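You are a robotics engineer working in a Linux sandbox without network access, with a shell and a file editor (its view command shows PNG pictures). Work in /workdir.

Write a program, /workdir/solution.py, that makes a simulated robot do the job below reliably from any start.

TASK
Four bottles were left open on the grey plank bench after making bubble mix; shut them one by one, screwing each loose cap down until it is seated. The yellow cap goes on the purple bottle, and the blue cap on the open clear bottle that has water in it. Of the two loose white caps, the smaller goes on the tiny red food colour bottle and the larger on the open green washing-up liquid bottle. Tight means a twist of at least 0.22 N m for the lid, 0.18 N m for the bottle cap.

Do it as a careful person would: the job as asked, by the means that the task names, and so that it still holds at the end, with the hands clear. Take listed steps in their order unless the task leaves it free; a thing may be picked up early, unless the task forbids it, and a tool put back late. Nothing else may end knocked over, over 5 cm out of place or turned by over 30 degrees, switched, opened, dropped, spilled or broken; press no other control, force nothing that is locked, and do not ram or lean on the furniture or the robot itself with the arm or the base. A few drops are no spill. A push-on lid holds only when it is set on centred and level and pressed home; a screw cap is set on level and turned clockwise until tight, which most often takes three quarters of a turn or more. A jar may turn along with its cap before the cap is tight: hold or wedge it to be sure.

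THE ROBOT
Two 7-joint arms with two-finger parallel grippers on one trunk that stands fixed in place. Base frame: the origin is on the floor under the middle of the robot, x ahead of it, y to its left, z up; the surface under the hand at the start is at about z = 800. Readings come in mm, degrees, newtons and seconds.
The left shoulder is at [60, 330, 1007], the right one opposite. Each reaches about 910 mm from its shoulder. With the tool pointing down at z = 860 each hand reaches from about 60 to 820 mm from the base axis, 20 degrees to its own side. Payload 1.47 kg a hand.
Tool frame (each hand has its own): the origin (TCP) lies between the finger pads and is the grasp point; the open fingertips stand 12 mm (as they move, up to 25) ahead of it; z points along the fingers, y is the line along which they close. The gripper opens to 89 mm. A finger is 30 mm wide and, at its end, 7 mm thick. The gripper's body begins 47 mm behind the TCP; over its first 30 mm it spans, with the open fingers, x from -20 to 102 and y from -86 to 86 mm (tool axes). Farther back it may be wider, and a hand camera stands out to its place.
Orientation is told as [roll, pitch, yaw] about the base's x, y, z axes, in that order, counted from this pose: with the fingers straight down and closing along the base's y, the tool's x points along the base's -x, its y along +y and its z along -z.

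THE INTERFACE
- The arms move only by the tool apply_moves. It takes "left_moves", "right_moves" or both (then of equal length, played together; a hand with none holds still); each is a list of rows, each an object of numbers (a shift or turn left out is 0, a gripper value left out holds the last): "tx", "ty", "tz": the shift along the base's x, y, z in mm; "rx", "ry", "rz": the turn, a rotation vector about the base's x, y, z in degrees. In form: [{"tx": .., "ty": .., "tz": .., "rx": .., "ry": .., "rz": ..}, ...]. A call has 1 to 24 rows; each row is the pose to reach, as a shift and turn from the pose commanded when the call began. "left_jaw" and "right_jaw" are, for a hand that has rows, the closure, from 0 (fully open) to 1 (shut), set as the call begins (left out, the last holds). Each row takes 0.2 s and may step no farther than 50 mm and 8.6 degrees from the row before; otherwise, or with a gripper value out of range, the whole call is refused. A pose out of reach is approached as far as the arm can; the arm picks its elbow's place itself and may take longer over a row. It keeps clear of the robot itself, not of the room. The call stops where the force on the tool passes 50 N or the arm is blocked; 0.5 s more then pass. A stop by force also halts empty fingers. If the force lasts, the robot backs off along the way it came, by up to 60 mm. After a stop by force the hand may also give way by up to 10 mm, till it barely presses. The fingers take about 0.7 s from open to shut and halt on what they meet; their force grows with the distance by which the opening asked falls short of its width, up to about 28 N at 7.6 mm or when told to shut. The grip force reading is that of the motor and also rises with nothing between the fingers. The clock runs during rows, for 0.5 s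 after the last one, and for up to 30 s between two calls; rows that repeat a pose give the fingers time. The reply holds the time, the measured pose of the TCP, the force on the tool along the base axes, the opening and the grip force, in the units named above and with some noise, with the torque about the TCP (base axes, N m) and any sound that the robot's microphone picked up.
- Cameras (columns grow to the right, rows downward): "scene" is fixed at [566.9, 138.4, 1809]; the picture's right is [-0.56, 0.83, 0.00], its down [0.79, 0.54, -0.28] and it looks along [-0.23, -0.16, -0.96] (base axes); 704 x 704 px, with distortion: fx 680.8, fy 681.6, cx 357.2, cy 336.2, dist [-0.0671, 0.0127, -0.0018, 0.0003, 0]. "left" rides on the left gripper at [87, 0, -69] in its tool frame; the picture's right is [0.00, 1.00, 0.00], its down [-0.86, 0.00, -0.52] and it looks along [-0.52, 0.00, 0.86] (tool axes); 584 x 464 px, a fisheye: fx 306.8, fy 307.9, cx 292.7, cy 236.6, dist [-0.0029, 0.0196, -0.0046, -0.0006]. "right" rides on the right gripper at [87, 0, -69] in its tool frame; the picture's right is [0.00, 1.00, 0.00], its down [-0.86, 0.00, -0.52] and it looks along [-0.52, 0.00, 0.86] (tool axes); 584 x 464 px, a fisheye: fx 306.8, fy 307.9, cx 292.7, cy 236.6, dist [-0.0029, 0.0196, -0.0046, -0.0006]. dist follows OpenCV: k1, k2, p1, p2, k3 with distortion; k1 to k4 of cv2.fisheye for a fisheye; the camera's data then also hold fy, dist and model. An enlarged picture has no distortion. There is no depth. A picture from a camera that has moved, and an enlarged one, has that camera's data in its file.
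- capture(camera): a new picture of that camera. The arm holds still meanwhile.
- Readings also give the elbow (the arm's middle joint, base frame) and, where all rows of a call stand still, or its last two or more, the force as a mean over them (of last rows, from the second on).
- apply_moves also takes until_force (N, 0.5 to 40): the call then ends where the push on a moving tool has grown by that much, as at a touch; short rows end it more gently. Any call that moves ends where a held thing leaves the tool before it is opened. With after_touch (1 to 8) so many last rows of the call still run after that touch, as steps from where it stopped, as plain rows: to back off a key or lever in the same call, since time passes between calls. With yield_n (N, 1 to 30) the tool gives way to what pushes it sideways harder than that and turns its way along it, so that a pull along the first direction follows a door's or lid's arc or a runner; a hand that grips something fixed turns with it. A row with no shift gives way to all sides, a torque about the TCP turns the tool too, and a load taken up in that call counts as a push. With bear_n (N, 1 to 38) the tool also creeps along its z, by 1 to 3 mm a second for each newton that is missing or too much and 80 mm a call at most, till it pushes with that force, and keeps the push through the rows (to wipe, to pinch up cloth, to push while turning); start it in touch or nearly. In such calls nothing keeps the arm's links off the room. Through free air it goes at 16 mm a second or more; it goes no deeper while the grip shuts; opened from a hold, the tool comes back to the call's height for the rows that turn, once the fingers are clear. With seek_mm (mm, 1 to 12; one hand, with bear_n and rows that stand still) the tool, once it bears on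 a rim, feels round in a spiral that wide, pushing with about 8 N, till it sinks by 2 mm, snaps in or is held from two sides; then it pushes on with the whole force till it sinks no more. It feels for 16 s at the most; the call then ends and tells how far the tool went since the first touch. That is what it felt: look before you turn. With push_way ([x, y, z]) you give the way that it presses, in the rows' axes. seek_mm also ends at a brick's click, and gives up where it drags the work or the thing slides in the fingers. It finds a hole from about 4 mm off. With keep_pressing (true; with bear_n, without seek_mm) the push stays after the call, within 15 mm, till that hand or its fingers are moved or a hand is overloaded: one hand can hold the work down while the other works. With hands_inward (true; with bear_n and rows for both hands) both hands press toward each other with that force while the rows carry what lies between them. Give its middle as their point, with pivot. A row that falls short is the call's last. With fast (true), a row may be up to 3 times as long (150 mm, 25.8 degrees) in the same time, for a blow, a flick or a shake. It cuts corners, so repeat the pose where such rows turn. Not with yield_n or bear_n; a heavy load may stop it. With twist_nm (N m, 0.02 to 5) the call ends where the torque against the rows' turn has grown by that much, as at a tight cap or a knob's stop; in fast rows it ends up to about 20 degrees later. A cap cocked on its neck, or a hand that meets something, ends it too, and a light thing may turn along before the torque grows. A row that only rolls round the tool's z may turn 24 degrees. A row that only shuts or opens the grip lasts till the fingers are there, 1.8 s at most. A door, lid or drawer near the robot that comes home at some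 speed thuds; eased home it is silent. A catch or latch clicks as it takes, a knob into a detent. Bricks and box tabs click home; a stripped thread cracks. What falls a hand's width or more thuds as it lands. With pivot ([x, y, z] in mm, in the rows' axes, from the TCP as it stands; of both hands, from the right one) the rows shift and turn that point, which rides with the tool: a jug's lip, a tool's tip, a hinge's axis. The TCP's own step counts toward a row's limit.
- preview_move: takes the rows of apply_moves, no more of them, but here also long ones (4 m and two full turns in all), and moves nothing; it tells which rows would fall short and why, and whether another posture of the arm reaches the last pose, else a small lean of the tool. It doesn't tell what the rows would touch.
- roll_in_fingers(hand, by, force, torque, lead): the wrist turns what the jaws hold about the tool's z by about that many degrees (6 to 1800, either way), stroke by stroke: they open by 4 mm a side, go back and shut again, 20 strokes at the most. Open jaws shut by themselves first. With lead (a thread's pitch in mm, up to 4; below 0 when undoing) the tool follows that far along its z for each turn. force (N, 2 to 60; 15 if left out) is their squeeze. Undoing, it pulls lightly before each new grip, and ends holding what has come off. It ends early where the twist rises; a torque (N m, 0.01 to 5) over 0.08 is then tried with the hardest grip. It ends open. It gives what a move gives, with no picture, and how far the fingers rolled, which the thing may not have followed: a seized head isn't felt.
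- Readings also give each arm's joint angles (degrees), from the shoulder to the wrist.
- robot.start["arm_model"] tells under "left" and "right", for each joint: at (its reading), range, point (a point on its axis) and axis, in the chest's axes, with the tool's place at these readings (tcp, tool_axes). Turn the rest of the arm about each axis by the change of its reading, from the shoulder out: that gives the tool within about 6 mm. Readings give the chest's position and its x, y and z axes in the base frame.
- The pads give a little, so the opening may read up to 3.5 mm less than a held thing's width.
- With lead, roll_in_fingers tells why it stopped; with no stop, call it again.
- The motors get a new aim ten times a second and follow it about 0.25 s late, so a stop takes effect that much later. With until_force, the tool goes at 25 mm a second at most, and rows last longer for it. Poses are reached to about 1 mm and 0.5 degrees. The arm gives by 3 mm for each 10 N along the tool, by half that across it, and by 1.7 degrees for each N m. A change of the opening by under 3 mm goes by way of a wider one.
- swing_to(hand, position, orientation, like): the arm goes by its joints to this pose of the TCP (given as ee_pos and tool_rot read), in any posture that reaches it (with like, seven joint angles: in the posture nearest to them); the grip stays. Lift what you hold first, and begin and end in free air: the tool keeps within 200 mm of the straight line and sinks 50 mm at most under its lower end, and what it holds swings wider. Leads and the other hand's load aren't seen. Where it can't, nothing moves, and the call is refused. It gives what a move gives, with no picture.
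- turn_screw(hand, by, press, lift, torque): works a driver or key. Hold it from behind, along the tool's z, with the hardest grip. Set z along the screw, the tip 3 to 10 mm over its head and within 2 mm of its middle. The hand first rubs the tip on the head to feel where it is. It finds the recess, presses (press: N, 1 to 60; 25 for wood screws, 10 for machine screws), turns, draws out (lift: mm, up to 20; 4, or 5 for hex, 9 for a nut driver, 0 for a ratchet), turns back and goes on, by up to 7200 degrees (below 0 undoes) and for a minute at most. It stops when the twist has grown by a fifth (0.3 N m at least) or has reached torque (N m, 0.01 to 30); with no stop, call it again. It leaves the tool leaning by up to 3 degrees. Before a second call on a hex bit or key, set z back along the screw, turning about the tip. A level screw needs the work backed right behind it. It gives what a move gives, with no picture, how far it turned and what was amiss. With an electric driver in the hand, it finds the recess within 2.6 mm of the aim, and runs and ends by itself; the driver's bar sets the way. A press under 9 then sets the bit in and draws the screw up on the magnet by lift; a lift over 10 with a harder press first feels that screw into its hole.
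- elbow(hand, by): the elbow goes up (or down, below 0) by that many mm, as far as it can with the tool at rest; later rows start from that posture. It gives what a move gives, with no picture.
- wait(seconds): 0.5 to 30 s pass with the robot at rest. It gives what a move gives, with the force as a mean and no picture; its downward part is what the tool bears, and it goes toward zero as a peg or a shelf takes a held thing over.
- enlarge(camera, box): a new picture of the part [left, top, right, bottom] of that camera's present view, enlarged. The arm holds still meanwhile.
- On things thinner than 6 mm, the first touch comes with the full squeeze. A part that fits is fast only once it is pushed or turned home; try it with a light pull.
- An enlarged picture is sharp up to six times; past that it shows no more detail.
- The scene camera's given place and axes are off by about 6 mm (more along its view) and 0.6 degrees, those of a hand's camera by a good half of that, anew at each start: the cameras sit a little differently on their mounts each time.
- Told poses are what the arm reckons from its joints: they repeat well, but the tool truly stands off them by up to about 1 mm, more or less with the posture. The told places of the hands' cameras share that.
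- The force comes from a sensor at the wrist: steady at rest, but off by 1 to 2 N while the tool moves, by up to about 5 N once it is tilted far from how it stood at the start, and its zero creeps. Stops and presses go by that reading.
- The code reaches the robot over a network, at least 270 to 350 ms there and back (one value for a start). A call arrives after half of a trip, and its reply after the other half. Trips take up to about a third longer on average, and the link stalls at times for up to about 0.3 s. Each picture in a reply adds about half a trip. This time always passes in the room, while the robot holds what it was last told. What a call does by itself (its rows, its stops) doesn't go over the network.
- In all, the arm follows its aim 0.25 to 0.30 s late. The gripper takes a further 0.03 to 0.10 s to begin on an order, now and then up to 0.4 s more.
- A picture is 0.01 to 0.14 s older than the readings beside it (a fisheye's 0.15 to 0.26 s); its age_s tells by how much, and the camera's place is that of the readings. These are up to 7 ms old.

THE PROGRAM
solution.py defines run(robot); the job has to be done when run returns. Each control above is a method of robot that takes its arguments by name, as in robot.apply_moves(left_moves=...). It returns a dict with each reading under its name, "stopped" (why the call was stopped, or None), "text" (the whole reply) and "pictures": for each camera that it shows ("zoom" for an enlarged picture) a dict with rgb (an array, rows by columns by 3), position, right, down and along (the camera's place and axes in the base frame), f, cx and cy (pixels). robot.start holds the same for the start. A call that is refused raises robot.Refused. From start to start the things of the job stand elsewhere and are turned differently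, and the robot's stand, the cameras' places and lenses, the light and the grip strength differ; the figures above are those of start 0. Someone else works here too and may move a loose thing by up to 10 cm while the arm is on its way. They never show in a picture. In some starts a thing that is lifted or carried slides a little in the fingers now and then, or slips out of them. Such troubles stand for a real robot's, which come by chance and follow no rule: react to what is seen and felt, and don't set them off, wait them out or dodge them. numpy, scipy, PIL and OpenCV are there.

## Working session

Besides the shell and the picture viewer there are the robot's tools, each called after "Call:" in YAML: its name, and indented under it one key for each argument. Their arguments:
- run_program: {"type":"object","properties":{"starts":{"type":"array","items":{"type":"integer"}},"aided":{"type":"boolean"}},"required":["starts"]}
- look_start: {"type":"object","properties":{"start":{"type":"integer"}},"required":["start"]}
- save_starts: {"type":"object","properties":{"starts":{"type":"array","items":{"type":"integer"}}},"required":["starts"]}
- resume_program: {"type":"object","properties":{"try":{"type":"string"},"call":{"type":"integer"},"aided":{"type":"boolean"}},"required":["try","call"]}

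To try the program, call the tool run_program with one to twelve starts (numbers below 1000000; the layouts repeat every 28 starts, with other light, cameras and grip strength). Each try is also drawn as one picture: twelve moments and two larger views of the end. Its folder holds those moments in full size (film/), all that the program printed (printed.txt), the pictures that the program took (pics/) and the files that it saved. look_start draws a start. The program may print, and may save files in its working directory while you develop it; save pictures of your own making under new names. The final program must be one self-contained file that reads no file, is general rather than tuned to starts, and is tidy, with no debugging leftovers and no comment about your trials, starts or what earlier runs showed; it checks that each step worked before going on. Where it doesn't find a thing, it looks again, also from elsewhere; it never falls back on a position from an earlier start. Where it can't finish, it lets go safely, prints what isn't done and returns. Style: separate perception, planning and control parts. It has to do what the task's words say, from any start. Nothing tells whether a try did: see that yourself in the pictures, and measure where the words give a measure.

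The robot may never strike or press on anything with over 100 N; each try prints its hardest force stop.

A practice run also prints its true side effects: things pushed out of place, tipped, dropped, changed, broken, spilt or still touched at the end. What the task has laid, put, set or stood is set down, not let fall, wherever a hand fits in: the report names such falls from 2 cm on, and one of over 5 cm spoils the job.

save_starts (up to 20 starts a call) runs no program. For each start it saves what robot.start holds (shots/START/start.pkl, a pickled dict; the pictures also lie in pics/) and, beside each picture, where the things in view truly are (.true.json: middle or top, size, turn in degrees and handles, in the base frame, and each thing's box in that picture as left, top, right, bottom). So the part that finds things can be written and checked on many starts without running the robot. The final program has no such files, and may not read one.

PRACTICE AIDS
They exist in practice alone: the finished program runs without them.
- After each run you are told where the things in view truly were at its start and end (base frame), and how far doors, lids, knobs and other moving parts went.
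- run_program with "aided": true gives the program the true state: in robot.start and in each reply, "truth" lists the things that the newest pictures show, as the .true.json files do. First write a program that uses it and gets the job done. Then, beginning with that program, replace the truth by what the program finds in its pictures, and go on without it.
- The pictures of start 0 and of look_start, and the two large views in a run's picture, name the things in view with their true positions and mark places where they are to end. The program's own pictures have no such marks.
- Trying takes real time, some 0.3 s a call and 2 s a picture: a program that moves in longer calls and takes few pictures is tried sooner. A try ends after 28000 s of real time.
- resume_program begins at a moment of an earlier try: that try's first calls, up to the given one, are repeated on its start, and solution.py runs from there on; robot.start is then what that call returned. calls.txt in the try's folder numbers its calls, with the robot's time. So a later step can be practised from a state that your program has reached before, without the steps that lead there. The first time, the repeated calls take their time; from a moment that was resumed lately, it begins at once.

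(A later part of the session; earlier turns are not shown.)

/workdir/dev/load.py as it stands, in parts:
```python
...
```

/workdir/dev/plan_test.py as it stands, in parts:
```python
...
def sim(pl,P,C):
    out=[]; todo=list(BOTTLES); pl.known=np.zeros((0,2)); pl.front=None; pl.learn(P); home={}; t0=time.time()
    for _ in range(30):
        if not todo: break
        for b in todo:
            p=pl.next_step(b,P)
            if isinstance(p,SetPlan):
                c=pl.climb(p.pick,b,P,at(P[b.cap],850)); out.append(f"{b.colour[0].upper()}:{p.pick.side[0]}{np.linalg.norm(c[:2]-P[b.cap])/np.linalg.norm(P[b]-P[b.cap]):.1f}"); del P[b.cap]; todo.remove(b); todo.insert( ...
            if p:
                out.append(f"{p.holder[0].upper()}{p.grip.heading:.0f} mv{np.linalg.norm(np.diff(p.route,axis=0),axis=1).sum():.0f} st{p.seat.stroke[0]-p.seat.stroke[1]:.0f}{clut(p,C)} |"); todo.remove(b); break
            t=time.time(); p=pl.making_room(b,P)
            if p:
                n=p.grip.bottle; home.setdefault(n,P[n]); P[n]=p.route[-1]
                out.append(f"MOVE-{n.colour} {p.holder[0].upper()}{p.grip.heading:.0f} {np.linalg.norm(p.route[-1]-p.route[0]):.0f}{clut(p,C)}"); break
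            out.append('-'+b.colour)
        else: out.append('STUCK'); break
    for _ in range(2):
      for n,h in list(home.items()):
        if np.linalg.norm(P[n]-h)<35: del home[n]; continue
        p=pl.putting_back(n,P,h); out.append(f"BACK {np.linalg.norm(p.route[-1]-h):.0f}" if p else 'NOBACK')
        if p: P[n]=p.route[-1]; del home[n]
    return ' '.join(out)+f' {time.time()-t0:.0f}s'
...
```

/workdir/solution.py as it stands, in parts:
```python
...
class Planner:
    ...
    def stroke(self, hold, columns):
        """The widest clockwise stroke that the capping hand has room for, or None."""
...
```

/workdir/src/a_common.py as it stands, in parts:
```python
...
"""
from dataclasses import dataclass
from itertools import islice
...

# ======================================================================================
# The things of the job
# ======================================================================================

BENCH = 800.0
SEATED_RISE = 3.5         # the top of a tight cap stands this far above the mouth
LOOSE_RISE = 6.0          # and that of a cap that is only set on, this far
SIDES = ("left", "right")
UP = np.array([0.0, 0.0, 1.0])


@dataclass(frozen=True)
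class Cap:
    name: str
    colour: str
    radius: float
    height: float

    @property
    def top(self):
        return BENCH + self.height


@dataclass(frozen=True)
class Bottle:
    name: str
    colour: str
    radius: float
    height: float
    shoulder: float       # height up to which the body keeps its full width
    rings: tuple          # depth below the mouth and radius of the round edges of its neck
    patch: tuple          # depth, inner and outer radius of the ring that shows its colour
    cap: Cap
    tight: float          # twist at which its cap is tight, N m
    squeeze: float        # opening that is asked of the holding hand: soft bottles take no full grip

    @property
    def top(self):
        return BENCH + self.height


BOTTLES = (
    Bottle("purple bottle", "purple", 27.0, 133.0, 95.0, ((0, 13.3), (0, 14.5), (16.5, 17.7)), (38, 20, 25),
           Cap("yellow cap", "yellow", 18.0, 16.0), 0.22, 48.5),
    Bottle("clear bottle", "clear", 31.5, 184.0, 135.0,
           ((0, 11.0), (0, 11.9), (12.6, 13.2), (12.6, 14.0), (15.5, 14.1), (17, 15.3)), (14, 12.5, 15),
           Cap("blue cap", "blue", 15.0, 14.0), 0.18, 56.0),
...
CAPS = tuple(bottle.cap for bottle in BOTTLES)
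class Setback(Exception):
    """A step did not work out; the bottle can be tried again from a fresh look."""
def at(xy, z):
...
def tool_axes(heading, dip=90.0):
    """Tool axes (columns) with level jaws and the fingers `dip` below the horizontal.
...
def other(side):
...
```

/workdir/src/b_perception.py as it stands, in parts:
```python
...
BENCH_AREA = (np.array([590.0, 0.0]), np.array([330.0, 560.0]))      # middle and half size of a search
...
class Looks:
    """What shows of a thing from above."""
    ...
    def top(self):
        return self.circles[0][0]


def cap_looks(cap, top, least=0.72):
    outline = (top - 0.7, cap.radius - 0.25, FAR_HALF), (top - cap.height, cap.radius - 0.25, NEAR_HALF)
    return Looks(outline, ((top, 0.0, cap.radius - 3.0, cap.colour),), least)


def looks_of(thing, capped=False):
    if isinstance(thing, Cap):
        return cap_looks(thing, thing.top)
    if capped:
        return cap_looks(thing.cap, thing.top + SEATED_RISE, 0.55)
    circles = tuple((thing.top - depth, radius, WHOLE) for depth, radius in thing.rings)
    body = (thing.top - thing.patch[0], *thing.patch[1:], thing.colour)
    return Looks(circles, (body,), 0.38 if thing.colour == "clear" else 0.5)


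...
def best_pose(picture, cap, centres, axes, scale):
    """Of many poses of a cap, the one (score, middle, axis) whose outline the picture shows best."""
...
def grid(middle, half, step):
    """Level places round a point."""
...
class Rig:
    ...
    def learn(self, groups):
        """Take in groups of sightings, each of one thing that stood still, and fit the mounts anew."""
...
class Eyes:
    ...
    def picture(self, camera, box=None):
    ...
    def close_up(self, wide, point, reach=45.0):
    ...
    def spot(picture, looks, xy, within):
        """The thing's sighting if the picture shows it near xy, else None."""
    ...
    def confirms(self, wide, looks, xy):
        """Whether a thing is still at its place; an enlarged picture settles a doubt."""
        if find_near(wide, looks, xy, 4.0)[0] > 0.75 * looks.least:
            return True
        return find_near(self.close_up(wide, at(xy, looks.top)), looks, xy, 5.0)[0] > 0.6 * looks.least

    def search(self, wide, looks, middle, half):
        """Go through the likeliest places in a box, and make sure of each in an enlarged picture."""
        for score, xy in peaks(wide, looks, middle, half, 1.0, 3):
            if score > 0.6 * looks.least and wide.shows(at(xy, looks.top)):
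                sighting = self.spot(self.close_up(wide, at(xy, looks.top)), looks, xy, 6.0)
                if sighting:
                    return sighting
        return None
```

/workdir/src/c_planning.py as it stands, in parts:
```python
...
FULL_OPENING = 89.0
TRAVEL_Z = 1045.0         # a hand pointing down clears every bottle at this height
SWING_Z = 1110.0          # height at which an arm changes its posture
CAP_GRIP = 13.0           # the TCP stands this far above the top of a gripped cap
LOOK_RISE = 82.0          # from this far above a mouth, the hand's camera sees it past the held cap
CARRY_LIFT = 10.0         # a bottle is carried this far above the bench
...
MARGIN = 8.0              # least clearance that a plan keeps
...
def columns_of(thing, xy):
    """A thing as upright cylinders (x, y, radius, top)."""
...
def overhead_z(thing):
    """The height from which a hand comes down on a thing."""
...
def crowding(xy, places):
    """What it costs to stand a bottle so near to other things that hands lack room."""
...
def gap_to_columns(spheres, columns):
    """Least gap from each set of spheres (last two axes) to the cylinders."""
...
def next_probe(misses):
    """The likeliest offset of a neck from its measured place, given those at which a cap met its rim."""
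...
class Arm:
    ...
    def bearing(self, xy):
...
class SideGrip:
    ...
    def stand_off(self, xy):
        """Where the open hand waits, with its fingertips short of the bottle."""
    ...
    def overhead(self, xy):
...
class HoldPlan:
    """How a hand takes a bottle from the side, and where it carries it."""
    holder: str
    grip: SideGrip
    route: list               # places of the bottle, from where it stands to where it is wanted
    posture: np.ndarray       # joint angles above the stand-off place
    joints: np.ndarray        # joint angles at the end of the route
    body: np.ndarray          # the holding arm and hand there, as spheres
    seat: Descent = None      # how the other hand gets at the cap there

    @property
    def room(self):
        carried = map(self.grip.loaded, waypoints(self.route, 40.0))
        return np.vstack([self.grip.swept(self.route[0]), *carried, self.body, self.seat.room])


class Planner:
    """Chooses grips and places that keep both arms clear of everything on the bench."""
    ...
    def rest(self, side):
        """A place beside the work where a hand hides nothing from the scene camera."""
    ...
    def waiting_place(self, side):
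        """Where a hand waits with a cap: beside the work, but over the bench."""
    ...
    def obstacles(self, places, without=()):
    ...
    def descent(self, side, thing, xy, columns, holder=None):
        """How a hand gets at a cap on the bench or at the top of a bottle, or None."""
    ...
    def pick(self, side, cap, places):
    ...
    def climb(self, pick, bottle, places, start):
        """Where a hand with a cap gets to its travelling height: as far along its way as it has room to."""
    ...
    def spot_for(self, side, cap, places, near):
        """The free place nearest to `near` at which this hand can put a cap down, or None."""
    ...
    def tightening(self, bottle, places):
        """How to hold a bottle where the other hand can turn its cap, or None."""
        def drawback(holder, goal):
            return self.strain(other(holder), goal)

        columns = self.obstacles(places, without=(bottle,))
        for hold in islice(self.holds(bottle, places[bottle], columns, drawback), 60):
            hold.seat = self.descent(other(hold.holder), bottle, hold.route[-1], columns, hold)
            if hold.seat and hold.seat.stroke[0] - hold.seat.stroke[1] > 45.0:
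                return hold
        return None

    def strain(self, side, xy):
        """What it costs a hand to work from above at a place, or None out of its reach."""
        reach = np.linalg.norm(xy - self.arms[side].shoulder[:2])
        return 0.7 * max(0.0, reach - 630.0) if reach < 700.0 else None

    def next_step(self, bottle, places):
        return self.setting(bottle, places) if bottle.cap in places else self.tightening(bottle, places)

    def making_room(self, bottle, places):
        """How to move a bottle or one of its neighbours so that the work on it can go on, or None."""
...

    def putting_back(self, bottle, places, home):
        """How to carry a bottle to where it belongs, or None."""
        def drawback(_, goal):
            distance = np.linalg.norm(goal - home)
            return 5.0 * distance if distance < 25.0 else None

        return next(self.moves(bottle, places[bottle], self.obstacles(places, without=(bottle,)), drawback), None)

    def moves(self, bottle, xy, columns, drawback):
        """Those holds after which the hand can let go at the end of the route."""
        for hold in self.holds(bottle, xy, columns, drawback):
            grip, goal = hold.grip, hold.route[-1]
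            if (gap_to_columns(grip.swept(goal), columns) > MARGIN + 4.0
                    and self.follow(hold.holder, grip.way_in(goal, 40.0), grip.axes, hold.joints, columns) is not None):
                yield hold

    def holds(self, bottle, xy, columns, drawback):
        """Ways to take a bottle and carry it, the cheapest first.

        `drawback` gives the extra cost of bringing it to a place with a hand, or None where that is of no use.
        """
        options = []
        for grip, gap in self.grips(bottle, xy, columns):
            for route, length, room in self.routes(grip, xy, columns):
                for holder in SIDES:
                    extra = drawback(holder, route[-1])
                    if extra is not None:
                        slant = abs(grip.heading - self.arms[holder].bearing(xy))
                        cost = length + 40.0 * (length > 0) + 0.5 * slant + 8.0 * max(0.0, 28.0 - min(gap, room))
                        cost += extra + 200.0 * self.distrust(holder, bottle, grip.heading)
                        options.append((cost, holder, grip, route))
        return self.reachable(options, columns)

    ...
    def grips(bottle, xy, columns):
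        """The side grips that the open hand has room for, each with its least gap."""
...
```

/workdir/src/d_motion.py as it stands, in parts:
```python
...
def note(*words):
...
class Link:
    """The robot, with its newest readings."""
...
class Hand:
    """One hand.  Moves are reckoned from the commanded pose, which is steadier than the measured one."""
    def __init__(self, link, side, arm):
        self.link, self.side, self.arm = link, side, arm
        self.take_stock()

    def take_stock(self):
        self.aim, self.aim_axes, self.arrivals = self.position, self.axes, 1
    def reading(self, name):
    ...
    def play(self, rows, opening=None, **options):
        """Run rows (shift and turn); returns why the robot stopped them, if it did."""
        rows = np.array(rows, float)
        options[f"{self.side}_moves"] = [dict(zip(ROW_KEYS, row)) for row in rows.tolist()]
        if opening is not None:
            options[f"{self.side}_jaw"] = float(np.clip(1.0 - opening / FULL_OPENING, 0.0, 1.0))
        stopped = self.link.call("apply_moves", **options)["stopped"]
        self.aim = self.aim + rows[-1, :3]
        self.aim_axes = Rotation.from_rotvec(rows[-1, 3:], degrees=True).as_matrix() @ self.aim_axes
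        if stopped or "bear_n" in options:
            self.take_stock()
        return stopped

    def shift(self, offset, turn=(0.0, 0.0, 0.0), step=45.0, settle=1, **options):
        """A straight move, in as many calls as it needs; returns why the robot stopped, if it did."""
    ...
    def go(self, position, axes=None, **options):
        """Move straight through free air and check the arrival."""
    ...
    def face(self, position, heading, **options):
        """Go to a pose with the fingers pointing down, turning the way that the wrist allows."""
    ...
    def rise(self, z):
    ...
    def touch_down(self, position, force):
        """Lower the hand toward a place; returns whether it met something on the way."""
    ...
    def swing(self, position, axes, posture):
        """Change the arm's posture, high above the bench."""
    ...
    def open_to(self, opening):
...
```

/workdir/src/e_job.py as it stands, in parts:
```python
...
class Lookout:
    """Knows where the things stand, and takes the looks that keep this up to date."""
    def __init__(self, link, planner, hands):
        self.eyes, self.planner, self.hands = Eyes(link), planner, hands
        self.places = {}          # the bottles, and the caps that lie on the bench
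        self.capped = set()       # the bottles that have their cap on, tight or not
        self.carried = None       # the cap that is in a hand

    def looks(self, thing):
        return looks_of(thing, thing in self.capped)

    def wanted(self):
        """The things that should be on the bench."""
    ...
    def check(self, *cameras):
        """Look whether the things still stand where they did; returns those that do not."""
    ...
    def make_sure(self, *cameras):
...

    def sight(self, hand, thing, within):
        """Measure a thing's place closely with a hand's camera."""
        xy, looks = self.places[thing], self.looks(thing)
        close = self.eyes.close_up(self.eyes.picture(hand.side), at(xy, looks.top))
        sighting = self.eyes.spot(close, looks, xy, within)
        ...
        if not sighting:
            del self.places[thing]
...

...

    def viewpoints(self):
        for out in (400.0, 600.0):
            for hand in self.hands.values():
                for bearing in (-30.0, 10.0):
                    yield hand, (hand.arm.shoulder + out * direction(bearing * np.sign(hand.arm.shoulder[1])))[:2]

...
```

```bash
cd /workdir && python - <<'E'
p='src/b_perception.py'; s=open(p).read()
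s=s.replace('''        return self.circles[0][0]

''','''        return self.circles[0][0]

    @property
    def in_any_light(self):
        """The same without its white faces, which a hand's shadow turns grey."""
        return Looks(self.circles, tuple(patch for patch in self.patches if patch[3] != "white"), self.least)

''')
s=s.replace('''def looks_of(thing, capped=False):
    if isinstance(thing, Cap):
        return cap_looks(thing, thing.top)
    if capped:
        return cap_looks(thing.cap, thing.top + SEATED_RISE, 0.55)
''','''def looks_of(thing, rise=None):
    """How a thing looks; `rise` tells how far the cap on a bottle stands above its mouth."""
    if isinstance(thing, Cap):
        return cap_looks(thing, thing.top)
    if rise is not None:
        return cap_looks(thing.cap, thing.top + rise, 0.55)
''')
s=s.replace('''        """Whether a thing is still at its place; an enlarged picture settles a doubt."""
''','''        """Whether a thing is still at its place; an enlarged picture settles a doubt."""
        looks = looks.in_any_light
''')
open(p,'w').write(s)

p='src/d_motion.py'; s=open(p).read()
s=s.replace('''        self.link, self.side, self.arm = link, side, arm
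        self.take_stock()
''','''        self.link, self.side, self.arm = link, side, arm
        self.asked = FULL_OPENING
        self.take_stock()
''')
s=s.replace('''    @property
    def torque(self):''','''    @property
    def gripping(self):
        """Whether something keeps the fingers from closing as far as they were asked to."""
        return self.opening > self.asked + 1.5

    @property
    def pointing_down(self):
        return self.axes[2, 2] < -0.99

    @property
    def torque(self):''')
s=s.replace('''        if opening is not None:
            options''','''        if opening is not None:
            self.asked = opening
            options''')
open(p,'w').write(s)

s=open('src/e_job.py').read()
look=s[:s.index('# ======================================================================================\n# Control: the job')]
look=look.replace('''        self.capped = set()       # the bottles that have their cap on, tight or not
''','''        self.capped = {}          # the bottles that have their cap on, and how far it stands above the mouth
''').replace("looks_of(thing, thing in self.capped)","looks_of(thing, self.capped.get(thing))")
look=look.replace('''        self.carried = None       # the cap that is in a hand
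''','''        self.carried = None       # the cap that is in a hand
        self.tours = Counter()    # how often the hands have gone looking for a thing in vain
''')
a=look.index('    def sight(self'); b=look.index('    def viewpoints')
look=look[:a]+'''    def glimpse(self, hand, thing, within):
        """A close sighting of a thing with a hand's camera, or None if it is not near its place."""
        xy, looks = self.places[thing], self.looks(thing).in_any_light
        close = self.eyes.close_up(self.eyes.picture(hand.side), at(xy, looks.top))
        sighting = self.eyes.spot(close, looks, xy, within)
        note("sight", thing.name, sighting and (sighting.xy, round(sighting.score, 2)), xy, thing, *([thing.cap] if thing in self.capped else []))
        return sighting

    def sight(self, hand, thing, within=10.0):
        """Measure a thing's place closely with a hand's camera."""
        sighting = self.glimpse(hand, thing, within)
        if not sighting:
            del self.places[thing]
            raise Setback(f"the {hand.side} camera does not show the {thing.name} where it was")
        self.places[thing] = sighting.xy
        return sighting

    def grasp(self, hand, cap, before=None):
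        """Where the middle of a held cap is, from the TCP: at first on the bench, later wherever it slid."""
        position, axes = hand.position, hand.axes
        if before is None:
            centres = grid(at(position, BENCH + cap.height / 2), 4.0, 0.2)
        else:
            centres = position + axes @ before + np.arange(-14.0, 14.0, 0.25)[:, None] * axes[:, 2]
        close = self.eyes.close_up(self.eyes.picture(hand.side), centres.mean(0), 38.0)
        score, centre, _ = best_pose(close, cap, centres, UP, 3.0)
        note("held", round(score, 2), (centre - position) @ axes, position, hand.opening, cap)
        if score < 0.45 or not hand.gripping:
            raise Setback(f"the {cap.name} does not sit level in the fingers")
        return (centre - position) @ axes

    def update(self, *needed):
        """With the arms out of the way: find again whatever is missing or was moved."""
        for thing in self.check("scene"):
            del self.places[thing]
        self.search("scene", *BENCH_AREA)
        sought = [thing for thing in self.missing() if (thing in needed or thing in BOTTLES) and self.tours[thing] < 2]
        for hand, xy in self.viewpoints():
            if all(thing in self.places for thing in sought):
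                break
            hand.face(at(xy, SWING_Z), hand.arm.bearing(xy))
            self.search(hand.side, xy, np.array([190.0, 230.0]))
            hand.face(self.planner.rest(hand.side), 0.0)
        self.tours.update(thing for thing in sought if thing not in self.places)
        if self.places:
            self.planner.learn(self.places)

'''+look[b:look.index('    def search(self')]+'''    def missing(self):
        return [thing for thing in self.wanted() if thing not in self.places]

    def search(self, camera, middle, half):
        """Look for the missing things in a box."""
        missing = self.missing()
        wide = self.eyes.picture(camera) if missing else None
        for thing in missing:
            sighting = self.eyes.search(wide, self.looks(thing), middle, half)
            note("search", camera, thing.name, sighting and (sighting.xy, round(sighting.score, 2)), thing)
            if sighting:
                self.places[thing] = sighting.xy
'''
look=look.replace('''            for hand in self.hands.values():
                for bearing''','''            for hand in (hand for hand in self.hands.values() if not hand.gripping):
                for bearing''')
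open('src/e_lookout.py','w').write(look)
import os; os.remove('src/e_job.py')
open('src/f_job.py','w').write('''

# ======================================================================================
# Control: the job
# ======================================================================================

PITCH = 3.0               # lead of the threads
TWIST_MARGIN = 0.08       # twist beyond the least that counts as tight, N m
LEAST_TURN = 120.0        # a cap that jams before it has turned this far is cocked, not tight
PROBES = 14               # tries to find the neck with a cap
PATIENCE = 8              # setbacks after which a bottle is given up


class Job:
    def __init__(self, robot):
        self.link = Link(robot)
        self.planner = Planner(robot.start)
        self.hands = {side: Hand(self.link, side, self.planner.arms[side]) for side in SIDES}
        self.lookout = Lookout(self.link, self.planner, self.hands)
        self.places = self.lookout.places
        self.grips = {}           # the hands whose fingers are round a bottle
        self.homes = {}           # where the things that were moved belong
        self.turned = Counter()   # how far each bottle's cap has been screwed on
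        self.tight = set()
        self.trying = None        # hand, thing and heading of the approach that is under way

    # ---- going back to rest ------------------------------------------------------------

    def withdraw(self):
        """Put down whatever the hands hold and bring them to rest; one that holds a bottle goes last."""
        for hand in sorted(self.hands.values(), key=lambda hand: hand.side in self.grips):
            if hand.side in self.grips:
                self.let_go(hand)
            elif hand.gripping and self.lookout.carried:
                self.lay_down(hand, self.lookout.carried)
            elif hand.gripping or hand.asked == 0.0:
                hand.open_to(hand.opening + 14.0)
            self.park(hand)
        self.lookout.carried = None

    def park(self, hand):
        place = self.planner.rest(hand.side)
        if hand.pointing_down and np.linalg.norm(hand.position - place) < 10.0:
            return
        if hand.pointing_down and hand.aim[2] < SWING_Z + 10.0:
            hand.rise(TRAVEL_Z)
            hand.face(place, 0.0)
        else:
            hand.rise(SWING_Z)
            hand.swing(place, tool_axes(0.0), hand.arm.pointing_down(place, 0.0))

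    # ---- caps --------------------------------------------------------------------------

    def close_on(self, hand, cap):
        if abs(hand.open_to(0.0) - 2 * cap.radius) > 3.5:
            raise Setback(f"the fingers do not feel the {cap.name}")

    def pick_up(self, hand, cap, pick):
        """Take a cap from the bench; returns where its middle is, from the TCP."""
        self.trying = hand.side, cap, pick.heading
        hand.face(at(self.places[cap], TRAVEL_Z), pick.heading, opening=pick.opening)
        self.lookout.make_sure("scene", hand.side)
        hand.go(at(self.places[cap], cap.top + 42.0))
        xy = self.homes[cap] = self.lookout.sight(hand, cap).xy
        hand.go(at(xy, cap.top + CAP_GRIP), step=15.0)
        del self.places[cap]
        self.close_on(hand, cap)
        self.lookout.carried = cap
        return self.lookout.grasp(hand, cap)

    def lay_down(self, hand, cap):
        """Put a held cap back on the bench."""
        if hand.aim[2] > cap.top + CAP_GRIP + 5.0:
            hand.rise(TRAVEL_Z)
            hand.face(self.planner.waiting_place(hand.side), 0.0)
            self.lookout.update()
            xy = self.planner.spot_for(hand.side, cap, self.places, self.homes[cap])
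            if xy is None:
                raise Setback(f"there is no place to put the {cap.name} down")
            hand.face(at(xy, TRAVEL_Z), self.planner.pick(hand.side, cap, {**self.places, cap: xy}).heading)
            hand.go(at(xy, cap.top + CAP_GRIP + 22.0))
            hand.touch_down(at(xy, cap.top + CAP_GRIP - 4.0), 3.0)
        hand.open_to(2 * cap.radius + 14.0)
        self.lookout.carried, self.places[cap] = None, hand.position[:2]
        note("put down", hand.position, cap)

    def set_on(self, bottle, plan):
        """Fetch the cap and leave it on the neck, level but loose."""
        hand, cap, seat, hover = self.hands[plan.seat.side], bottle.cap, plan.seat, bottle.top + LOOK_RISE
        self.trying = hand.side, bottle, seat.heading
        hand.face(at(self.places[bottle], overhead_z(bottle)), seat.stroke[0], opening=seat.opening)
        self.lookout.make_sure("scene", hand.side)
        sightings = []
        for heading in seat.stroke:
            hand.face(at(self.places[bottle], hover), heading)
            sightings.append(self.lookout.sight(hand, bottle))
        self.lookout.eyes.rig.learn([sightings])
        note("neck", [s.xy for s in sightings])
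        hand.rise(TRAVEL_Z)

        grasp = self.pick_up(hand, cap, plan.pick)
        self.trying = hand.side, bottle, seat.heading
        hand.go(hand.aim + 25.0 * UP, settle=0)
        hand.go(self.planner.climb(plan.pick, bottle, self.places, hand.aim), settle=0)
        hand.face(at(self.places[bottle], overhead_z(bottle)), seat.heading)
        self.lookout.make_sure("scene", hand.side)
        hand.go(at(self.places[bottle], hover))
        self.lookout.sight(hand, bottle)
        self.find_neck(hand, bottle, self.lookout.grasp(hand, cap, grasp))

        hand.open_to(seat.opening)
        self.lookout.carried, self.lookout.capped[bottle] = None, LOOSE_RISE
        self.check_level(hand, bottle)

    def find_neck(self, hand, bottle, grasp):
        """Lower the held cap, and again a little aside if it meets the rim, until it sinks over the neck."""
        cap, neck, misses = bottle.cap, self.places[bottle], []
        on_rim = bottle.top + cap.height / 2
        for _ in range(PROBES):
            aim = at(neck + next_probe(misses), on_rim) - hand.axes @ grasp
            hand.go(aim + (4.0 if misses else 9.0) * UP)
            hand.touch_down(aim - 14.0 * UP, 3.0)
            middle = hand.position + hand.axes @ grasp
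            note("contact", middle - at(neck, on_rim), ((middle - at(neck, on_rim)) @ hand.axes)[:2], hand.reading("wrist_force"), cap, bottle)
            if abs(middle[2] - on_rim) > 2.0 or not hand.gripping:
                grasp = self.lookout.grasp(hand, cap, grasp)
                middle = hand.position + hand.axes @ grasp
            if middle[2] < on_rim - 6.0:
                self.places[bottle] = middle[:2]
                return
            misses.append(middle[:2] - neck)
            hand.shift((on_rim + 4.0 - middle[2]) * UP, settle=0)
        raise Setback(f"the {cap.name} does not go over the neck")

    def check_level(self, hand, bottle):
        """Look at the cap on its bottle, and take it off again unless it sits level and low on the neck."""
        seat, xy = hand.aim, self.places[bottle]
        hand.rise(bottle.top + 55.0)
        sighting = self.lookout.glimpse(hand, bottle, 8.0)
        note("level", sighting and at(sighting.xy - xy, 0) @ hand.axes)
        if not sighting or np.linalg.norm(sighting.xy - xy) > 4.0:
            hand.go(at(seat, bottle.top + LOOSE_RISE + CAP_GRIP), step=15.0)
            self.take_off(hand, bottle)

    def take_off(self, hand, bottle):
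        """Lift off a cap that sits badly, so that it can be set on anew."""
        del self.lookout.capped[bottle]
        self.tight.discard(bottle)
        self.close_on(hand, bottle.cap)
        self.lookout.carried = bottle.cap
        raise Setback(f"the {bottle.cap.name} does not sit level on its bottle")

    # ---- bottles -----------------------------------------------------------------------

    def take_hold(self, plan):
        hand, grip, bottle = self.hands[plan.holder], plan.grip, plan.grip.bottle
        self.trying = hand.side, bottle, grip.heading
        hand.swing(grip.overhead(self.places[bottle]), grip.axes, plan.posture)
        self.lookout.make_sure("scene", hand.side)
        low = grip.stand_off(self.places[bottle])
        hand.go(at(low, max(low[2], bottle.top - 10.0)), grip.axes, opening=grip.opening)
        xy = self.lookout.sight(hand, bottle).xy
        hand.go(grip.stand_off(xy))
        self.lookout.make_sure("scene")
        self.grips[hand.side] = grip
        hand.go(grip.position(xy), step=12.0)
        self.squeeze(hand, bottle)
        return hand

    def squeeze(self, hand, bottle):
        width = hand.open_to(bottle.squeeze)
        note("holding", width, hand.reading("finger_force"), hand.reading("wrist_force"), bottle)
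        if abs(width - (2 * bottle.radius - 2.0)) > 3.5 or not hand.gripping:
            raise Setback(f"the fingers do not feel the {bottle.name}")

    def carry(self, hand, route):
        """Carry a held bottle just above the bench, stand it down and let it settle."""
        grip = self.grips[hand.side]
        self.homes.setdefault(grip.bottle, route[0])
        hand.go(hand.aim + CARRY_LIFT * UP, step=14.0, settle=0)
        for xy in route[1:]:
            hand.go(grip.position(xy) + CARRY_LIFT * UP, step=14.0, settle=0)
            note("carry", hand.position, hand.opening, grip.bottle)
        self.stand_down(hand)
        hand.open_to(2 * grip.bottle.radius + 8.0)
        note("stood", hand.position, grip.bottle)

    def stand_down(self, hand):
        grip = self.grips[hand.side]
        xy = self.places[grip.bottle] = (hand.aim + grip.depth * grip.axes[:, 2])[:2]
        if hand.gripping and hand.aim[2] > grip.position(xy)[2] + 2.0:
            hand.touch_down(grip.position(xy) - 5.0 * UP, 4.0)

    def let_go(self, hand):
        if hand.gripping:
            self.stand_down(hand)
        grip = self.grips.pop(hand.side)
        hand.open_to(grip.opening)
        hand.go(grip.stand_off((hand.aim + grip.depth * grip.axes[:, 2])[:2]), step=15.0)

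    def move_bottle(self, plan):
        self.carry(self.take_hold(plan), plan.route)

    # ---- screwing ----------------------------------------------------------------------

    def screw_down(self, bottle, plan):
        """Hold the bottle with one hand, where the other reaches it, and turn its cap tight."""
        holder, hand, seat = self.take_hold(plan), self.hands[plan.seat.side], plan.seat
        if len(plan.route) > 1:
            self.carry(holder, plan.route)
            holder.go(plan.grip.position(self.places[bottle]), step=5.0)
            self.squeeze(holder, bottle)
        hand.face(at(self.places[bottle], overhead_z(bottle)), seat.stroke[0], opening=seat.opening)
        self.lookout.make_sure("scene")
        hand.go(at(self.places[bottle], bottle.top + 55.0))
        xy = self.lookout.sight(hand, bottle, 12.0).xy
        hand.go(at(xy, bottle.top + LOOSE_RISE + CAP_GRIP), step=15.0)
        self.tighten(hand, bottle, seat)
        hand.open_to(seat.opening)
        self.lookout.capped[bottle] = SEATED_RISE
        self.check_level(hand, bottle)
        self.tight.add(bottle)
        self.park(hand)
        if len(plan.route) > 1:
            self.carry(holder, plan.route[::-1])

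    def tighten(self, hand, bottle, seat):
        """Turn the cap stroke by stroke, and in small steps once it resists, until it is tight."""
        goal, (first, last) = bottle.tight + TWIST_MARGIN, seat.stroke
        twist, strained, resists, zero = 0.0, 0.0, False, None
        while twist < goal:
            if self.turned[bottle] > 1100.0 or strained > 60.0:
                raise Setback(f"the {bottle.cap.name} does not get tight")
            if zero is not None and hand.heading - last < 6.0:
                hand.open_to(seat.opening)
                hand.face(at(self.places[bottle], hand.position[2]), first)
                zero = None
            if zero is None:
                zero = hand.torque[2]
                self.close_on(hand, bottle.cap)
                note("regrip", hand.opening, hand.reading("wrist_force"), zero)
            before = hand.heading
            if resists:
                step = float(np.clip((goal - twist) / 0.04, 2.0, 6.0))
                hand.shift(np.zeros(3), -step * UP)
                strained += step
            elif self.turned[bottle] < 90.0:
                resists = hand.shift(np.zeros(3), (last - before) * UP, settle=0, twist_nm=0.08, bear_n=4.0)
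            else:
                sink = PITCH * (last - before) / 360.0
                resists = hand.shift(sink * UP, (last - before) * UP, settle=0, twist_nm=0.08)
            self.turned[bottle] += before - hand.heading
            twist = hand.torque[2] - zero
            resists = resists or twist > 0.06
            note("turn", round(self.turned[bottle]), round(twist, 2), bool(resists), round(hand.position[2] - bottle.top, 1), hand.reading("wrist_force"), round(self.hands[other(hand.side)].torque[2], 2), bottle.cap, bottle)

    # ---- the order of the work ---------------------------------------------------------

    def advance(self, bottle):
        """Take the next step toward shutting a bottle."""
        self.lookout.update(bottle.cap)
        for thing in self.lookout.missing():
            if thing in (bottle, bottle.cap):
                raise Setback(f"the {thing.name} is not found")
        plan = self.planner.next_step(bottle, self.places)
        if isinstance(plan, SetPlan):
            note("PLAN set", bottle.name, plan.seat.side, round(plan.pick.heading), round(plan.seat.heading), np.array(plan.seat.stroke))
            return self.set_on(bottle, plan)
        if plan:
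            note("PLAN screw", bottle.name, plan.holder, plan.grip.heading, np.array(plan.route).ravel(), np.array(plan.seat.stroke))
            return self.screw_down(bottle, plan)
        plan = self.planner.making_room(bottle, self.places)
        if plan is None:
            raise Setback(f"there is no room to work on the {bottle.name}")
        note("PLAN room", plan.grip.bottle.name, plan.holder, plan.grip.heading, np.array(plan.route).ravel())
        return self.move_bottle(plan)

    def strays(self):
        return [bottle for bottle in BOTTLES if bottle in self.homes and bottle in self.places
                and np.linalg.norm(self.places[bottle] - self.homes[bottle]) > 35.0]

    def put_back(self):
        """Carry one of the bottles that were moved aside back to its place."""
        self.lookout.update()
        for bottle in self.strays():
            plan = self.planner.putting_back(bottle, self.places, self.homes[bottle])
            if plan:
                note("PLAN back", plan.grip.bottle.name, plan.holder, plan.grip.heading, np.array(plan.route).ravel())
                return self.move_bottle(plan)
        return None

    def attempt(self, step, *arguments):
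        """Take a step from rest; returns whether it went well."""
        self.trying = None
        try:
            self.withdraw()
            step(*arguments)
        except Setback as setback:
            print(f"Setback: {setback}.")
            note("state", *BOTTLES, *CAPS)
            self.planner.failures += [self.trying] if self.trying else []
            return False
        return True

    def work(self):
        self.attempt(self.lookout.survey)
        setbacks = Counter()
        for _ in range(60):
            left = [bottle for bottle in BOTTLES if bottle not in self.tight and setbacks[bottle] < PATIENCE]
            if not left:
                break
            bottle = min(left, key=lambda bottle: setbacks[bottle] // 3)
            setbacks[bottle] += not self.attempt(self.advance, bottle)
            if sum(setbacks.values()) > 6:
                return
        for _ in range(2 * len(BOTTLES)):
            if self.strays():
                self.attempt(self.put_back)
        for _ in range(3):
            if self.attempt(self.lookout.update):
                break


def run(robot):
    job = Job(robot)
    job.work()
    print("tight:", [b.name for b in job.tight])
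''')
p='src/a_common.py'; s=open(p).read()
s=s.replace("from dataclasses","from collections import Counter\nfrom dataclasses")
open(p,'w').write(s)
E
sed -i 's/\[a-e\]/[a-f]/' dev/build.sh dev/load.py
export OMP_NUM_THREADS=1; (python dev/plan_test.py 'range(0,14)' > /tmp/a.txt 2>&1 &) ; python dev/plan_test.py 'range(14,28)' > /tmp/b.txt 2>&1; sleep 20; cat /tmp/a.txt /tmp/b.txt
```

```text
0  P:r0.4 MOVE-clear L-24 90 L-72 mv0 st170 | C:r0.8 L-24 mv0 st170 | R:l0.2 MOVE-green R66 158 R24 mv0 st90 | G:l0.6 R66 mv0 st170 | BACK 0 BACK 0 10s
1  P:r0.8 L-30 mv0 st170 | -clear R:l0.8 R30 mv0 st90 | -clear G:l0.4 R12 mv0 st170 | -clear STUCK 2s
2  P:r0.8 L-36 mv0 st170 | C:r0.8 R12 mv0 st170 | R:l0.8 R30 mv0 st90 | MOVE-green R-36 79 G:l0.8 R-36 mv0 st170 | BACK 0 3s
3  P:r0.4 L-12 mv0 st170 | C:r0.8 L-18 mv0 st170 | MOVE-red L6 100 R:l0.8 R24 mv0 st90 | MOVE-green L6 127 G:l0.8 R0 mv0 st170 | BACK 11 BACK 3 5s
4  P:r0.8 L-24 mv0 st170 | -clear R:l0.8 R18 mv0 st90 | -clear G:r0.8 L-60 mv0 st170 | -clear STUCK 2s
5  P:r0.0 L-6 mv0 st170 | C:r0.6 L-54 mv0 st170 | MOVE-red L6 35 R:l0.8 R24 mv0 st90 | MOVE-green R12 90 G:l0.8 R18 mv0 st170 | BACK 10 BACK 0 5s
6  P:r0.8 L-24 mv0 st170 | C:r0.8 L-18 mv0 st170 | MOVE-red R18 56 R:l0.8 R24 mv0 st90 | MOVE-green L-54 103 G:l0.8 R0 mv0 st170 | BACK 0 BACK 0 6s
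7  P:r0.8 L-66 mv0 st170 | C:r0.8 L-18 mv0 st170 | R:l0.8 R54 mv0 st100 | MOVE-green L-78 79 G:l0.8 L-72 mv225 st170 | BACK 0 3s
8  P:r0.8 L-18 mv0 st170 | C:r0.8 L-18 mv0 st170 | R:l0.8 R-24 mv25 st80 | G:l0.8 R18 mv0 st170 | 2s
9  P:r0.8 L-30 mv0 st170 | C:r0.8 L-6 mv0 st170 | MOVE-green R66 71 R:l0.4 R12 mv0 st90 | G:l0.6 R60 mv0 st170 | BACK 0 4s
10  P:r0.8 L-30 mv0 st170 | MOVE-clear L-18 35 C:r0.8 L-24 mv0 st170 | R:l0.8 R24 mv0 st100 | G:l0.8 R54 mv0 st170 | BACK 0 4s
11  P:r0.8 L-24 mv0 st170 | MOVE-clear R60 35 C:r0.8 R72 mv106 st170 | R:l0.4 R0 mv0 st100 | G:l0.8 L-18 mv0 st170 | BACK 0 3s
12  P:r0.8 L-24 mv0 st170 | MOVE-clear R12 35 C:l0.8 R48 mv0 st170 | R:l0.4 MOVE-green L42 247 R66 mv0 st90 | G:l0.8 L-24 mv0 st170 | BACK 13 BACK 0 6s
13  P:r0.8 L-66 mv0 st170 | C:r0.8 L0 mv0 st170 | MOVE-green R-18 100 R:l0.8 R30 mv0 st90 | G:l0.8 R6 mv0 st170 | BACK 5 2s
14  P:r0.8 L-30 mv0 st170 | C:r0.8 L-18 mv0 st170 | R:l0.8 R54 mv0 st80 | MOVE-green L-72 79 G:l0.8 L-72 mv225 st170 | BACK 25 3s
15  P:r0.8 L-12 mv0 st170 | C:r0.8 L-24 mv0 st170 | R:l0.8 R24 mv0 st90 | MOVE-green L-48 56 G:r0.8 L-48 mv0 st170 | BACK 0 3s
16  P:r0.8 L-24 mv0 st170 | -clear R:l0.8 R18 mv0 st90 | -clear G:l0.8 R54 mv0 st170 | -clear STUCK 6s
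17  P:r0.6 L-36 mv0 st170 | MOVE-purple R42 79 C:r0.8 L-24 mv0 st170 | R:l0.8 R-6 mv0 st90 | MOVE-green L-48 35 G:l0.8 R0 mv0 st170 | BACK 0 BACK 0 4s
18  P:r0.2 L12 mv0 st170 | C:r0.8 L-30 mv0 st170 | R:l0.8 R24 mv0 st90 | G:r0.8 MOVE-clear L-30 100 L-6 mv0 st170 | BACK 0 5s
19  P:r0.8 L-60 mv0 st170 | MOVE-clear L-12 35 C:r0.8 L-18 mv0 st170 | R:l0.4 R78 mv0 st100 | G:l0.6 R66 mv0 st170 | BACK 0 4s
20  P:r0.4 L12 mv0 st170 | C:r0.8 L-24 mv0 st170 | R:l0.8 R78 mv0 st90 | G:r0.0 L-60 mv0 st170 | 2s
21  P:r0.8 L-60 mv0 st170 | MOVE-clear L-48 71 C:r0.8 L-18 mv0 st170 | R:l0.8 R24 mv0 st90 | MOVE-green L-54 255 G:l0.8 L-60 mv325 st170 | BACK 0 BACK 0 7s
22  P:r0.8 L24 mv0 st140 | C:r0.6 L-54 mv0 st170 | R:l0.8 R30 mv25 st60 | G:l0.8 L42 mv79 st170 | 2s
23  P:r0.8 L-30 mv0 st170 | -clear R:l0.8 R24 mv0 st90 | -clear MOVE-green L-12 35 MOVE-clear L18 50 C:r0.8 L6 mv0 st170 | G:l0.8 R12 mv0 st170 | BACK 10 BACK 25 4s
24  MOVE-purple R-18 35 P:r0.8 R-24 mv261 st170 | MOVE-clear R36 152 C:r0.8 L-24 mv0 st170 | MOVE-red L-30 35 R:l0.8 R24 mv0 st90 | MOVE-green R6 158 G:l0.6 R48 mv0 st170 | BACK 0 BACK 0 BACK 0 BACK 0 11s
25  MOVE-clear R-24 106 P:r0.8 L-24 mv0 st170 | C:l0.8 R18 mv0 st170 | R:l0.8 R-6 mv56 st90 | G:l0.8 R18 mv0 st170 | BACK 3 4s
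26  P:r0.0 L12 mv0 st170 | C:r0.6 L-24 mv0 st170 | R:l0.8 R24 mv0 st100 | MOVE-green R-24 100 G:l0.8 R-6 mv0 st170 | BACK 0 3s
27  P:r0.8 L-30 mv0 st170 | C:r0.8 L-54 mv0 st170 | R:l0.8 R72 mv0 st90 | MOVE-green R18 35 G:l0.4 R18 mv0 st170 | BACK 0 4s
```

```bash
cd /workdir && python - <<'E'
p='src/c_planning.py'; s=open(p).read()
a=s.index('    def next_step('); b=s.index('    def putting_back(')
s=s[:a]+'''    def fetching(self, bottle, places):
        """How to carry a bottle to a place where it can get its cap, or None."""
        others = {thing: xy for thing, xy in places.items() if thing != bottle}
        sides = [side for side in SIDES if self.pick(side, bottle.cap, others)]

        def drawback(holder, goal):
            setting = min(self.strain(side, goal) for side in sides)
            return setting + min(self.strain(other(holder), goal), 250.0) + crowding(goal, others)

        return self.clearing(bottle, places, drawback, lambda moved: self.setting(bottle, moved)) if sides else None

    def next_step(self, bottle, places):
        """The plan for what a bottle needs next, or None if its neighbours leave no room for it."""
        if bottle.cap in places:
            return self.setting(bottle, places) or self.fetching(bottle, places)
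        return self.tightening(bottle, places)

    def making_room(self, bottle, places):
        """How to move a neighbour aside so that the work on a bottle can go on, or None."""
        wanted = [places[thing] for thing in (bottle, bottle.cap) if thing in places]
        neighbours = [thing for thing in BOTTLES if thing in places and thing != bottle]
        for neighbour in sorted(neighbours, key=lambda thing: np.linalg.norm(wanted - places[thing], axis=1).min()):
            others = {thing: xy for thing, xy in places.items() if thing != neighbour}
            plan = self.next_step(bottle, others)
            if plan is None:
                continue
            room = plan.room
            room = room[room[:, 2] - room[:, 3] < neighbour.top + 50.0]

            def drawback(_, goal):
                gap = gap_to_columns(room, np.array(columns_of(neighbour, goal)))
                return 3.0 * max(0.0, 50.0 - gap) + crowding(goal, others) if gap > 3 * MARGIN else np.inf

            hold = self.clearing(neighbour, places, drawback, lambda moved: self.next_step(bottle, moved))
            if hold:
                return hold
        return None

    def clearing(self, bottle, places, drawback, sequel):
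        """The cheapest move of a bottle after which `sequel` finds a plan, or None."""
        refused = []
        for hold in islice(self.moves(bottle, places, drawback), 120):
            goal = hold.route[-1]
            if len(refused) < 8 and all(np.linalg.norm(goal - xy) > 30.0 for xy in refused):
                hold.sequel = sequel({**places, bottle: goal})
                if hold.sequel:
                    return hold
                refused.append(goal)
        return None

'''+s[b:]
s=s.replace('''        return 0.7 * max(0.0, reach - 630.0) if reach < 700.0 else None
''','''        return 1.5 * max(0.0, reach - 610.0) if reach < 680.0 else np.inf
''').replace("work from above at a place, or None out of its reach.","work from above at a place.")
s=s.replace("return 5.0 * distance if distance < 25.0 else None","return 5.0 * distance if distance < 25.0 else np.inf")
s=s.replace("return next(self.moves(bottle, places[bottle], self.obstacles(places, without=(bottle,)), drawback), None)","return next(self.moves(bottle, places, drawback), None)")
s=s.replace('''    def moves(self, bottle, xy, columns, drawback):
        """Those holds after which the hand can let go at the end of the route."""
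        for hold in self.holds(bottle, xy, columns, drawback):''','''    def moves(self, bottle, places, drawback):
        """Those holds after which the hand can let go at the end of the route."""
        columns = self.obstacles(places, without=(bottle,))
        for hold in self.holds(bottle, places[bottle], columns, drawback):''')
s=s.replace("to a place with a hand, or None where that is of no use.","to a place with a hand, infinite where that is of no use.")
s=s.replace("if extra is not None:","if extra < np.inf:")
s=s.replace("    seat: Descent = None      # how the other hand gets at the cap there","    sequel: object = None     # the plan for what happens there")
s=s.replace("self.body, self.seat.room]","self.body, self.sequel.room]")
s=s.replace('''            hold.seat = self.descent(other(hold.holder), bottle, hold.route[-1], columns, hold)
            if hold.seat and hold.seat.stroke[0] - hold.seat.stroke[1] > 45.0:''','''            hold.sequel = self.descent(other(hold.holder), bottle, hold.route[-1], columns, hold)
            if hold.sequel and hold.sequel.stroke[0] - hold.sequel.stroke[1] > 45.0:''')
open(p,'w').write(s)
p='src/f_job.py'; s=open(p).read()
s=s.replace("self.hands[plan.seat.side], plan.seat\n        if len","self.hands[plan.sequel.side], plan.sequel\n        if len")
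s=s.replace('''        if plan:
            note("PLAN screw", bottle.name, plan.holder, plan.grip.heading, np.array(plan.route).ravel(), np.array(plan.seat.stroke))
            return self.screw_down(bottle, plan)
        plan = self.planner.making_room(bottle, self.places)
''','''        if plan and bottle in self.lookout.capped:
            note("PLAN screw", bottle.name, plan.holder, plan.grip.heading, np.array(plan.route).ravel(), np.array(plan.sequel.stroke))
            return self.screw_down(bottle, plan)
        plan = plan or self.planner.making_room(bottle, self.places)
''')
open(p,'w').write(s)
p='dev/plan_test.py'; s=open(p).read()
s=s.replace("            if p:\n                out.append(f\"{p.holder","            if p and b.cap not in P:\n                out.append(f\"{p.holder").replace("p.seat.stroke","p.sequel.stroke").replace("p=pl.making_room(b,P)","p=p or pl.making_room(b,P)")
open(p,'w').write(s)
E
export OMP_NUM_THREADS=1; (python dev/plan_test.py 'range(0,14)' > /tmp/a.txt 2>&1 &) ; python dev/plan_test.py 'range(14,28)' > /tmp/b.txt 2>&1; sleep 10; cat /tmp/a.txt /tmp/b.txt
```

```text
0  P:r0.4 MOVE-clear L-24 90 L-72 mv0 st170 | C:r0.8 L-24 mv0 st170 | R:l0.2 MOVE-green R66 158 R24 mv0 st90 | G:l0.6 R66 mv0 st170 | BACK 0 BACK 0 10s
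1  P:r0.8 L-30 mv0 st170 | MOVE-green L12 168 MOVE-clear L-12 75 C:r0.2 L-6 mv0 st170 | R:l0.8 R30 mv0 st90 | G:l0.8 L-30 mv0 st170 | NOBACK BACK 0 BACK 0 7s
2  P:r0.8 L-36 mv0 st170 | C:r0.8 R12 mv0 st170 | R:l0.8 R30 mv0 st90 | MOVE-green R-36 25 G:l0.8 R-36 mv0 st170 | 3s
3  P:r0.4 L-12 mv0 st170 | C:r0.8 L-18 mv0 st170 | MOVE-red L6 125 R:l0.8 R24 mv0 st90 | MOVE-green R-6 152 G:l0.8 R0 mv0 st170 | BACK 2 BACK 10 5s
4  P:r0.8 L-24 mv0 st170 | MOVE-green L0 112 MOVE-clear L-48 35 C:r0.2 L-48 mv0 st170 | R:l0.8 R18 mv0 st90 | G:r0.8 L-66 mv0 st170 | BACK 0 NOBACK NOBACK 7s
5  P:r0.0 L-6 mv0 st170 | C:r0.6 L-54 mv0 st170 | MOVE-red R6 103 R:l0.8 R54 mv0 st90 | MOVE-green L24 152 G:l0.8 R12 mv0 st170 | BACK 3 BACK 2 4s
6  P:r0.8 L-24 mv0 st170 | C:r0.8 L-18 mv0 st170 | MOVE-red R18 79 R:l0.8 R60 mv0 st100 | MOVE-green L-54 158 G:l0.8 R24 mv0 st170 | BACK 9 BACK 0 5s
7  P:r0.8 L-66 mv0 st170 | C:r0.8 L-18 mv0 st170 | R:l0.8 R54 mv0 st100 | MOVE-green L-78 79 G:l0.8 L-72 mv250 st170 | BACK 0 3s
8  P:r0.8 L-18 mv0 st170 | C:r0.8 L-18 mv0 st170 | R:l0.8 R-24 mv25 st80 | G:l0.8 R18 mv0 st170 | 2s
9  P:r0.8 L-30 mv0 st170 | C:r0.8 L-6 mv0 st170 | MOVE-green R66 71 R:l0.4 R12 mv0 st90 | G:l0.6 R60 mv0 st170 | BACK 0 4s
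10  P:r0.8 L-30 mv0 st170 | MOVE-clear L-18 56 C:r0.8 L-24 mv0 st170 | R:l0.8 R24 mv0 st100 | G:l0.8 R24 mv0 st170 | BACK 0 3s
11  P:r0.8 L-24 mv0 st170 | MOVE-clear R60 35 C:r0.8 R72 mv106 st170 | R:l0.4 R0 mv0 st100 | G:l0.8 L-18 mv0 st170 | BACK 0 3s
12  P:r0.8 L-24 mv0 st170 | MOVE-clear R12 56 C:l0.8 R18 mv0 st170 | R:l0.4 MOVE-green L18 292 R66 mv0 st90 | G:l0.8 L-66 mv0 st170 | BACK 6 BACK 0 6s
13  P:r0.8 L-66 mv0 st170 | C:r0.8 L0 mv0 st170 | MOVE-green R-18 100 R:l0.8 R30 mv0 st90 | G:l0.8 R6 mv0 st170 | BACK 5 2s
14  P:r0.8 L-30 mv0 st170 | C:r0.8 L-18 mv0 st170 | R:l0.8 R54 mv0 st80 | MOVE-green L-72 152 G:l0.8 R0 mv0 st170 | BACK 16 4s
15  P:r0.8 L-12 mv0 st170 | C:r0.8 L-24 mv0 st170 | R:l0.8 R24 mv0 st90 | MOVE-green L-48 79 G:r0.8 L-18 mv0 st170 | BACK 0 4s
16  P:r0.8 L-24 mv0 st170 | MOVE-clear L-18 90 C:r0.8 L-24 mv0 st170 | R:l0.8 R18 mv0 st90 | G:l0.8 R54 mv0 st170 | BACK 0 4s
17  P:r0.6 L-36 mv0 st170 | MOVE-purple R42 79 C:r0.8 L-24 mv0 st170 | R:l0.8 R-6 mv0 st90 | MOVE-green R-24 50 G:l0.8 R6 mv0 st170 | BACK 0 BACK 0 4s
18  P:r0.2 L12 mv0 st170 | C:r0.8 L-30 mv0 st170 | R:l0.8 R24 mv0 st90 | G:r0.8 MOVE-clear L-30 100 L-6 mv0 st170 | BACK 0 5s
19  P:r0.8 L-60 mv0 st170 | MOVE-clear L-12 71 C:r0.8 L-18 mv0 st170 | R:l0.4 R78 mv0 st100 | G:l0.6 R66 mv0 st170 | BACK 0 4s
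20  P:r0.4 L12 mv0 st170 | C:r0.8 L-24 mv0 st170 | R:l0.8 R78 mv0 st90 | G:r0.0 L-60 mv0 st170 | 2s
21  P:r0.8 L-60 mv0 st170 | MOVE-clear L-12 90 C:r0.6 L-18 mv0 st170 | R:l0.8 R60 mv0 st90 | MOVE-green L6 250 G:l0.8 R18 mv0 st170 | BACK 11 NOBACK NOBACK 7s
22  P:r0.8 L24 mv0 st140 | C:r0.6 L-54 mv0 st170 | R:l0.8 R30 mv25 st60 | G:l0.8 L42 mv103 st170 | 2s
23  P:r0.8 L-30 mv0 st170 | MOVE-green L-60 127 MOVE-clear L-18 56 C:r0.8 L-24 mv0 st170 | R:l0.4 L-72 mv225 st50 | G:l0.6 R54 mv0 st170 | BACK 0 NOBACK NOBACK 6s
24  MOVE-purple R-12 50 P:r0.8 L-66 mv0 st170 | MOVE-clear L12 177 C:r0.8 L-54 mv0 st170 | MOVE-red R60 75 R:l0.8 R60 mv0 st90 | MOVE-green R6 190 G:l0.6 R24 mv0 st170 | BACK 0 BACK 0 BACK 0 BACK 0 10s
25  MOVE-clear R-24 106 P:r0.8 L-24 mv0 st170 | C:l0.8 R18 mv0 st170 | R:l0.8 R-6 mv56 st90 | G:l0.8 R18 mv0 st170 | BACK 3 4s
26  P:r0.0 L12 mv0 st170 | C:r0.6 L-24 mv0 st170 | R:l0.8 R24 mv0 st100 | MOVE-green R-24 125 G:l0.8 R0 mv0 st170 | BACK 3 3s
27  P:r0.8 L-30 mv0 st170 | C:r0.8 L-54 mv0 st170 | R:l0.8 R72 mv0 st90 | MOVE-green R18 71 G:l0.4 R24 mv0 st170 | BACK 0 4s
```

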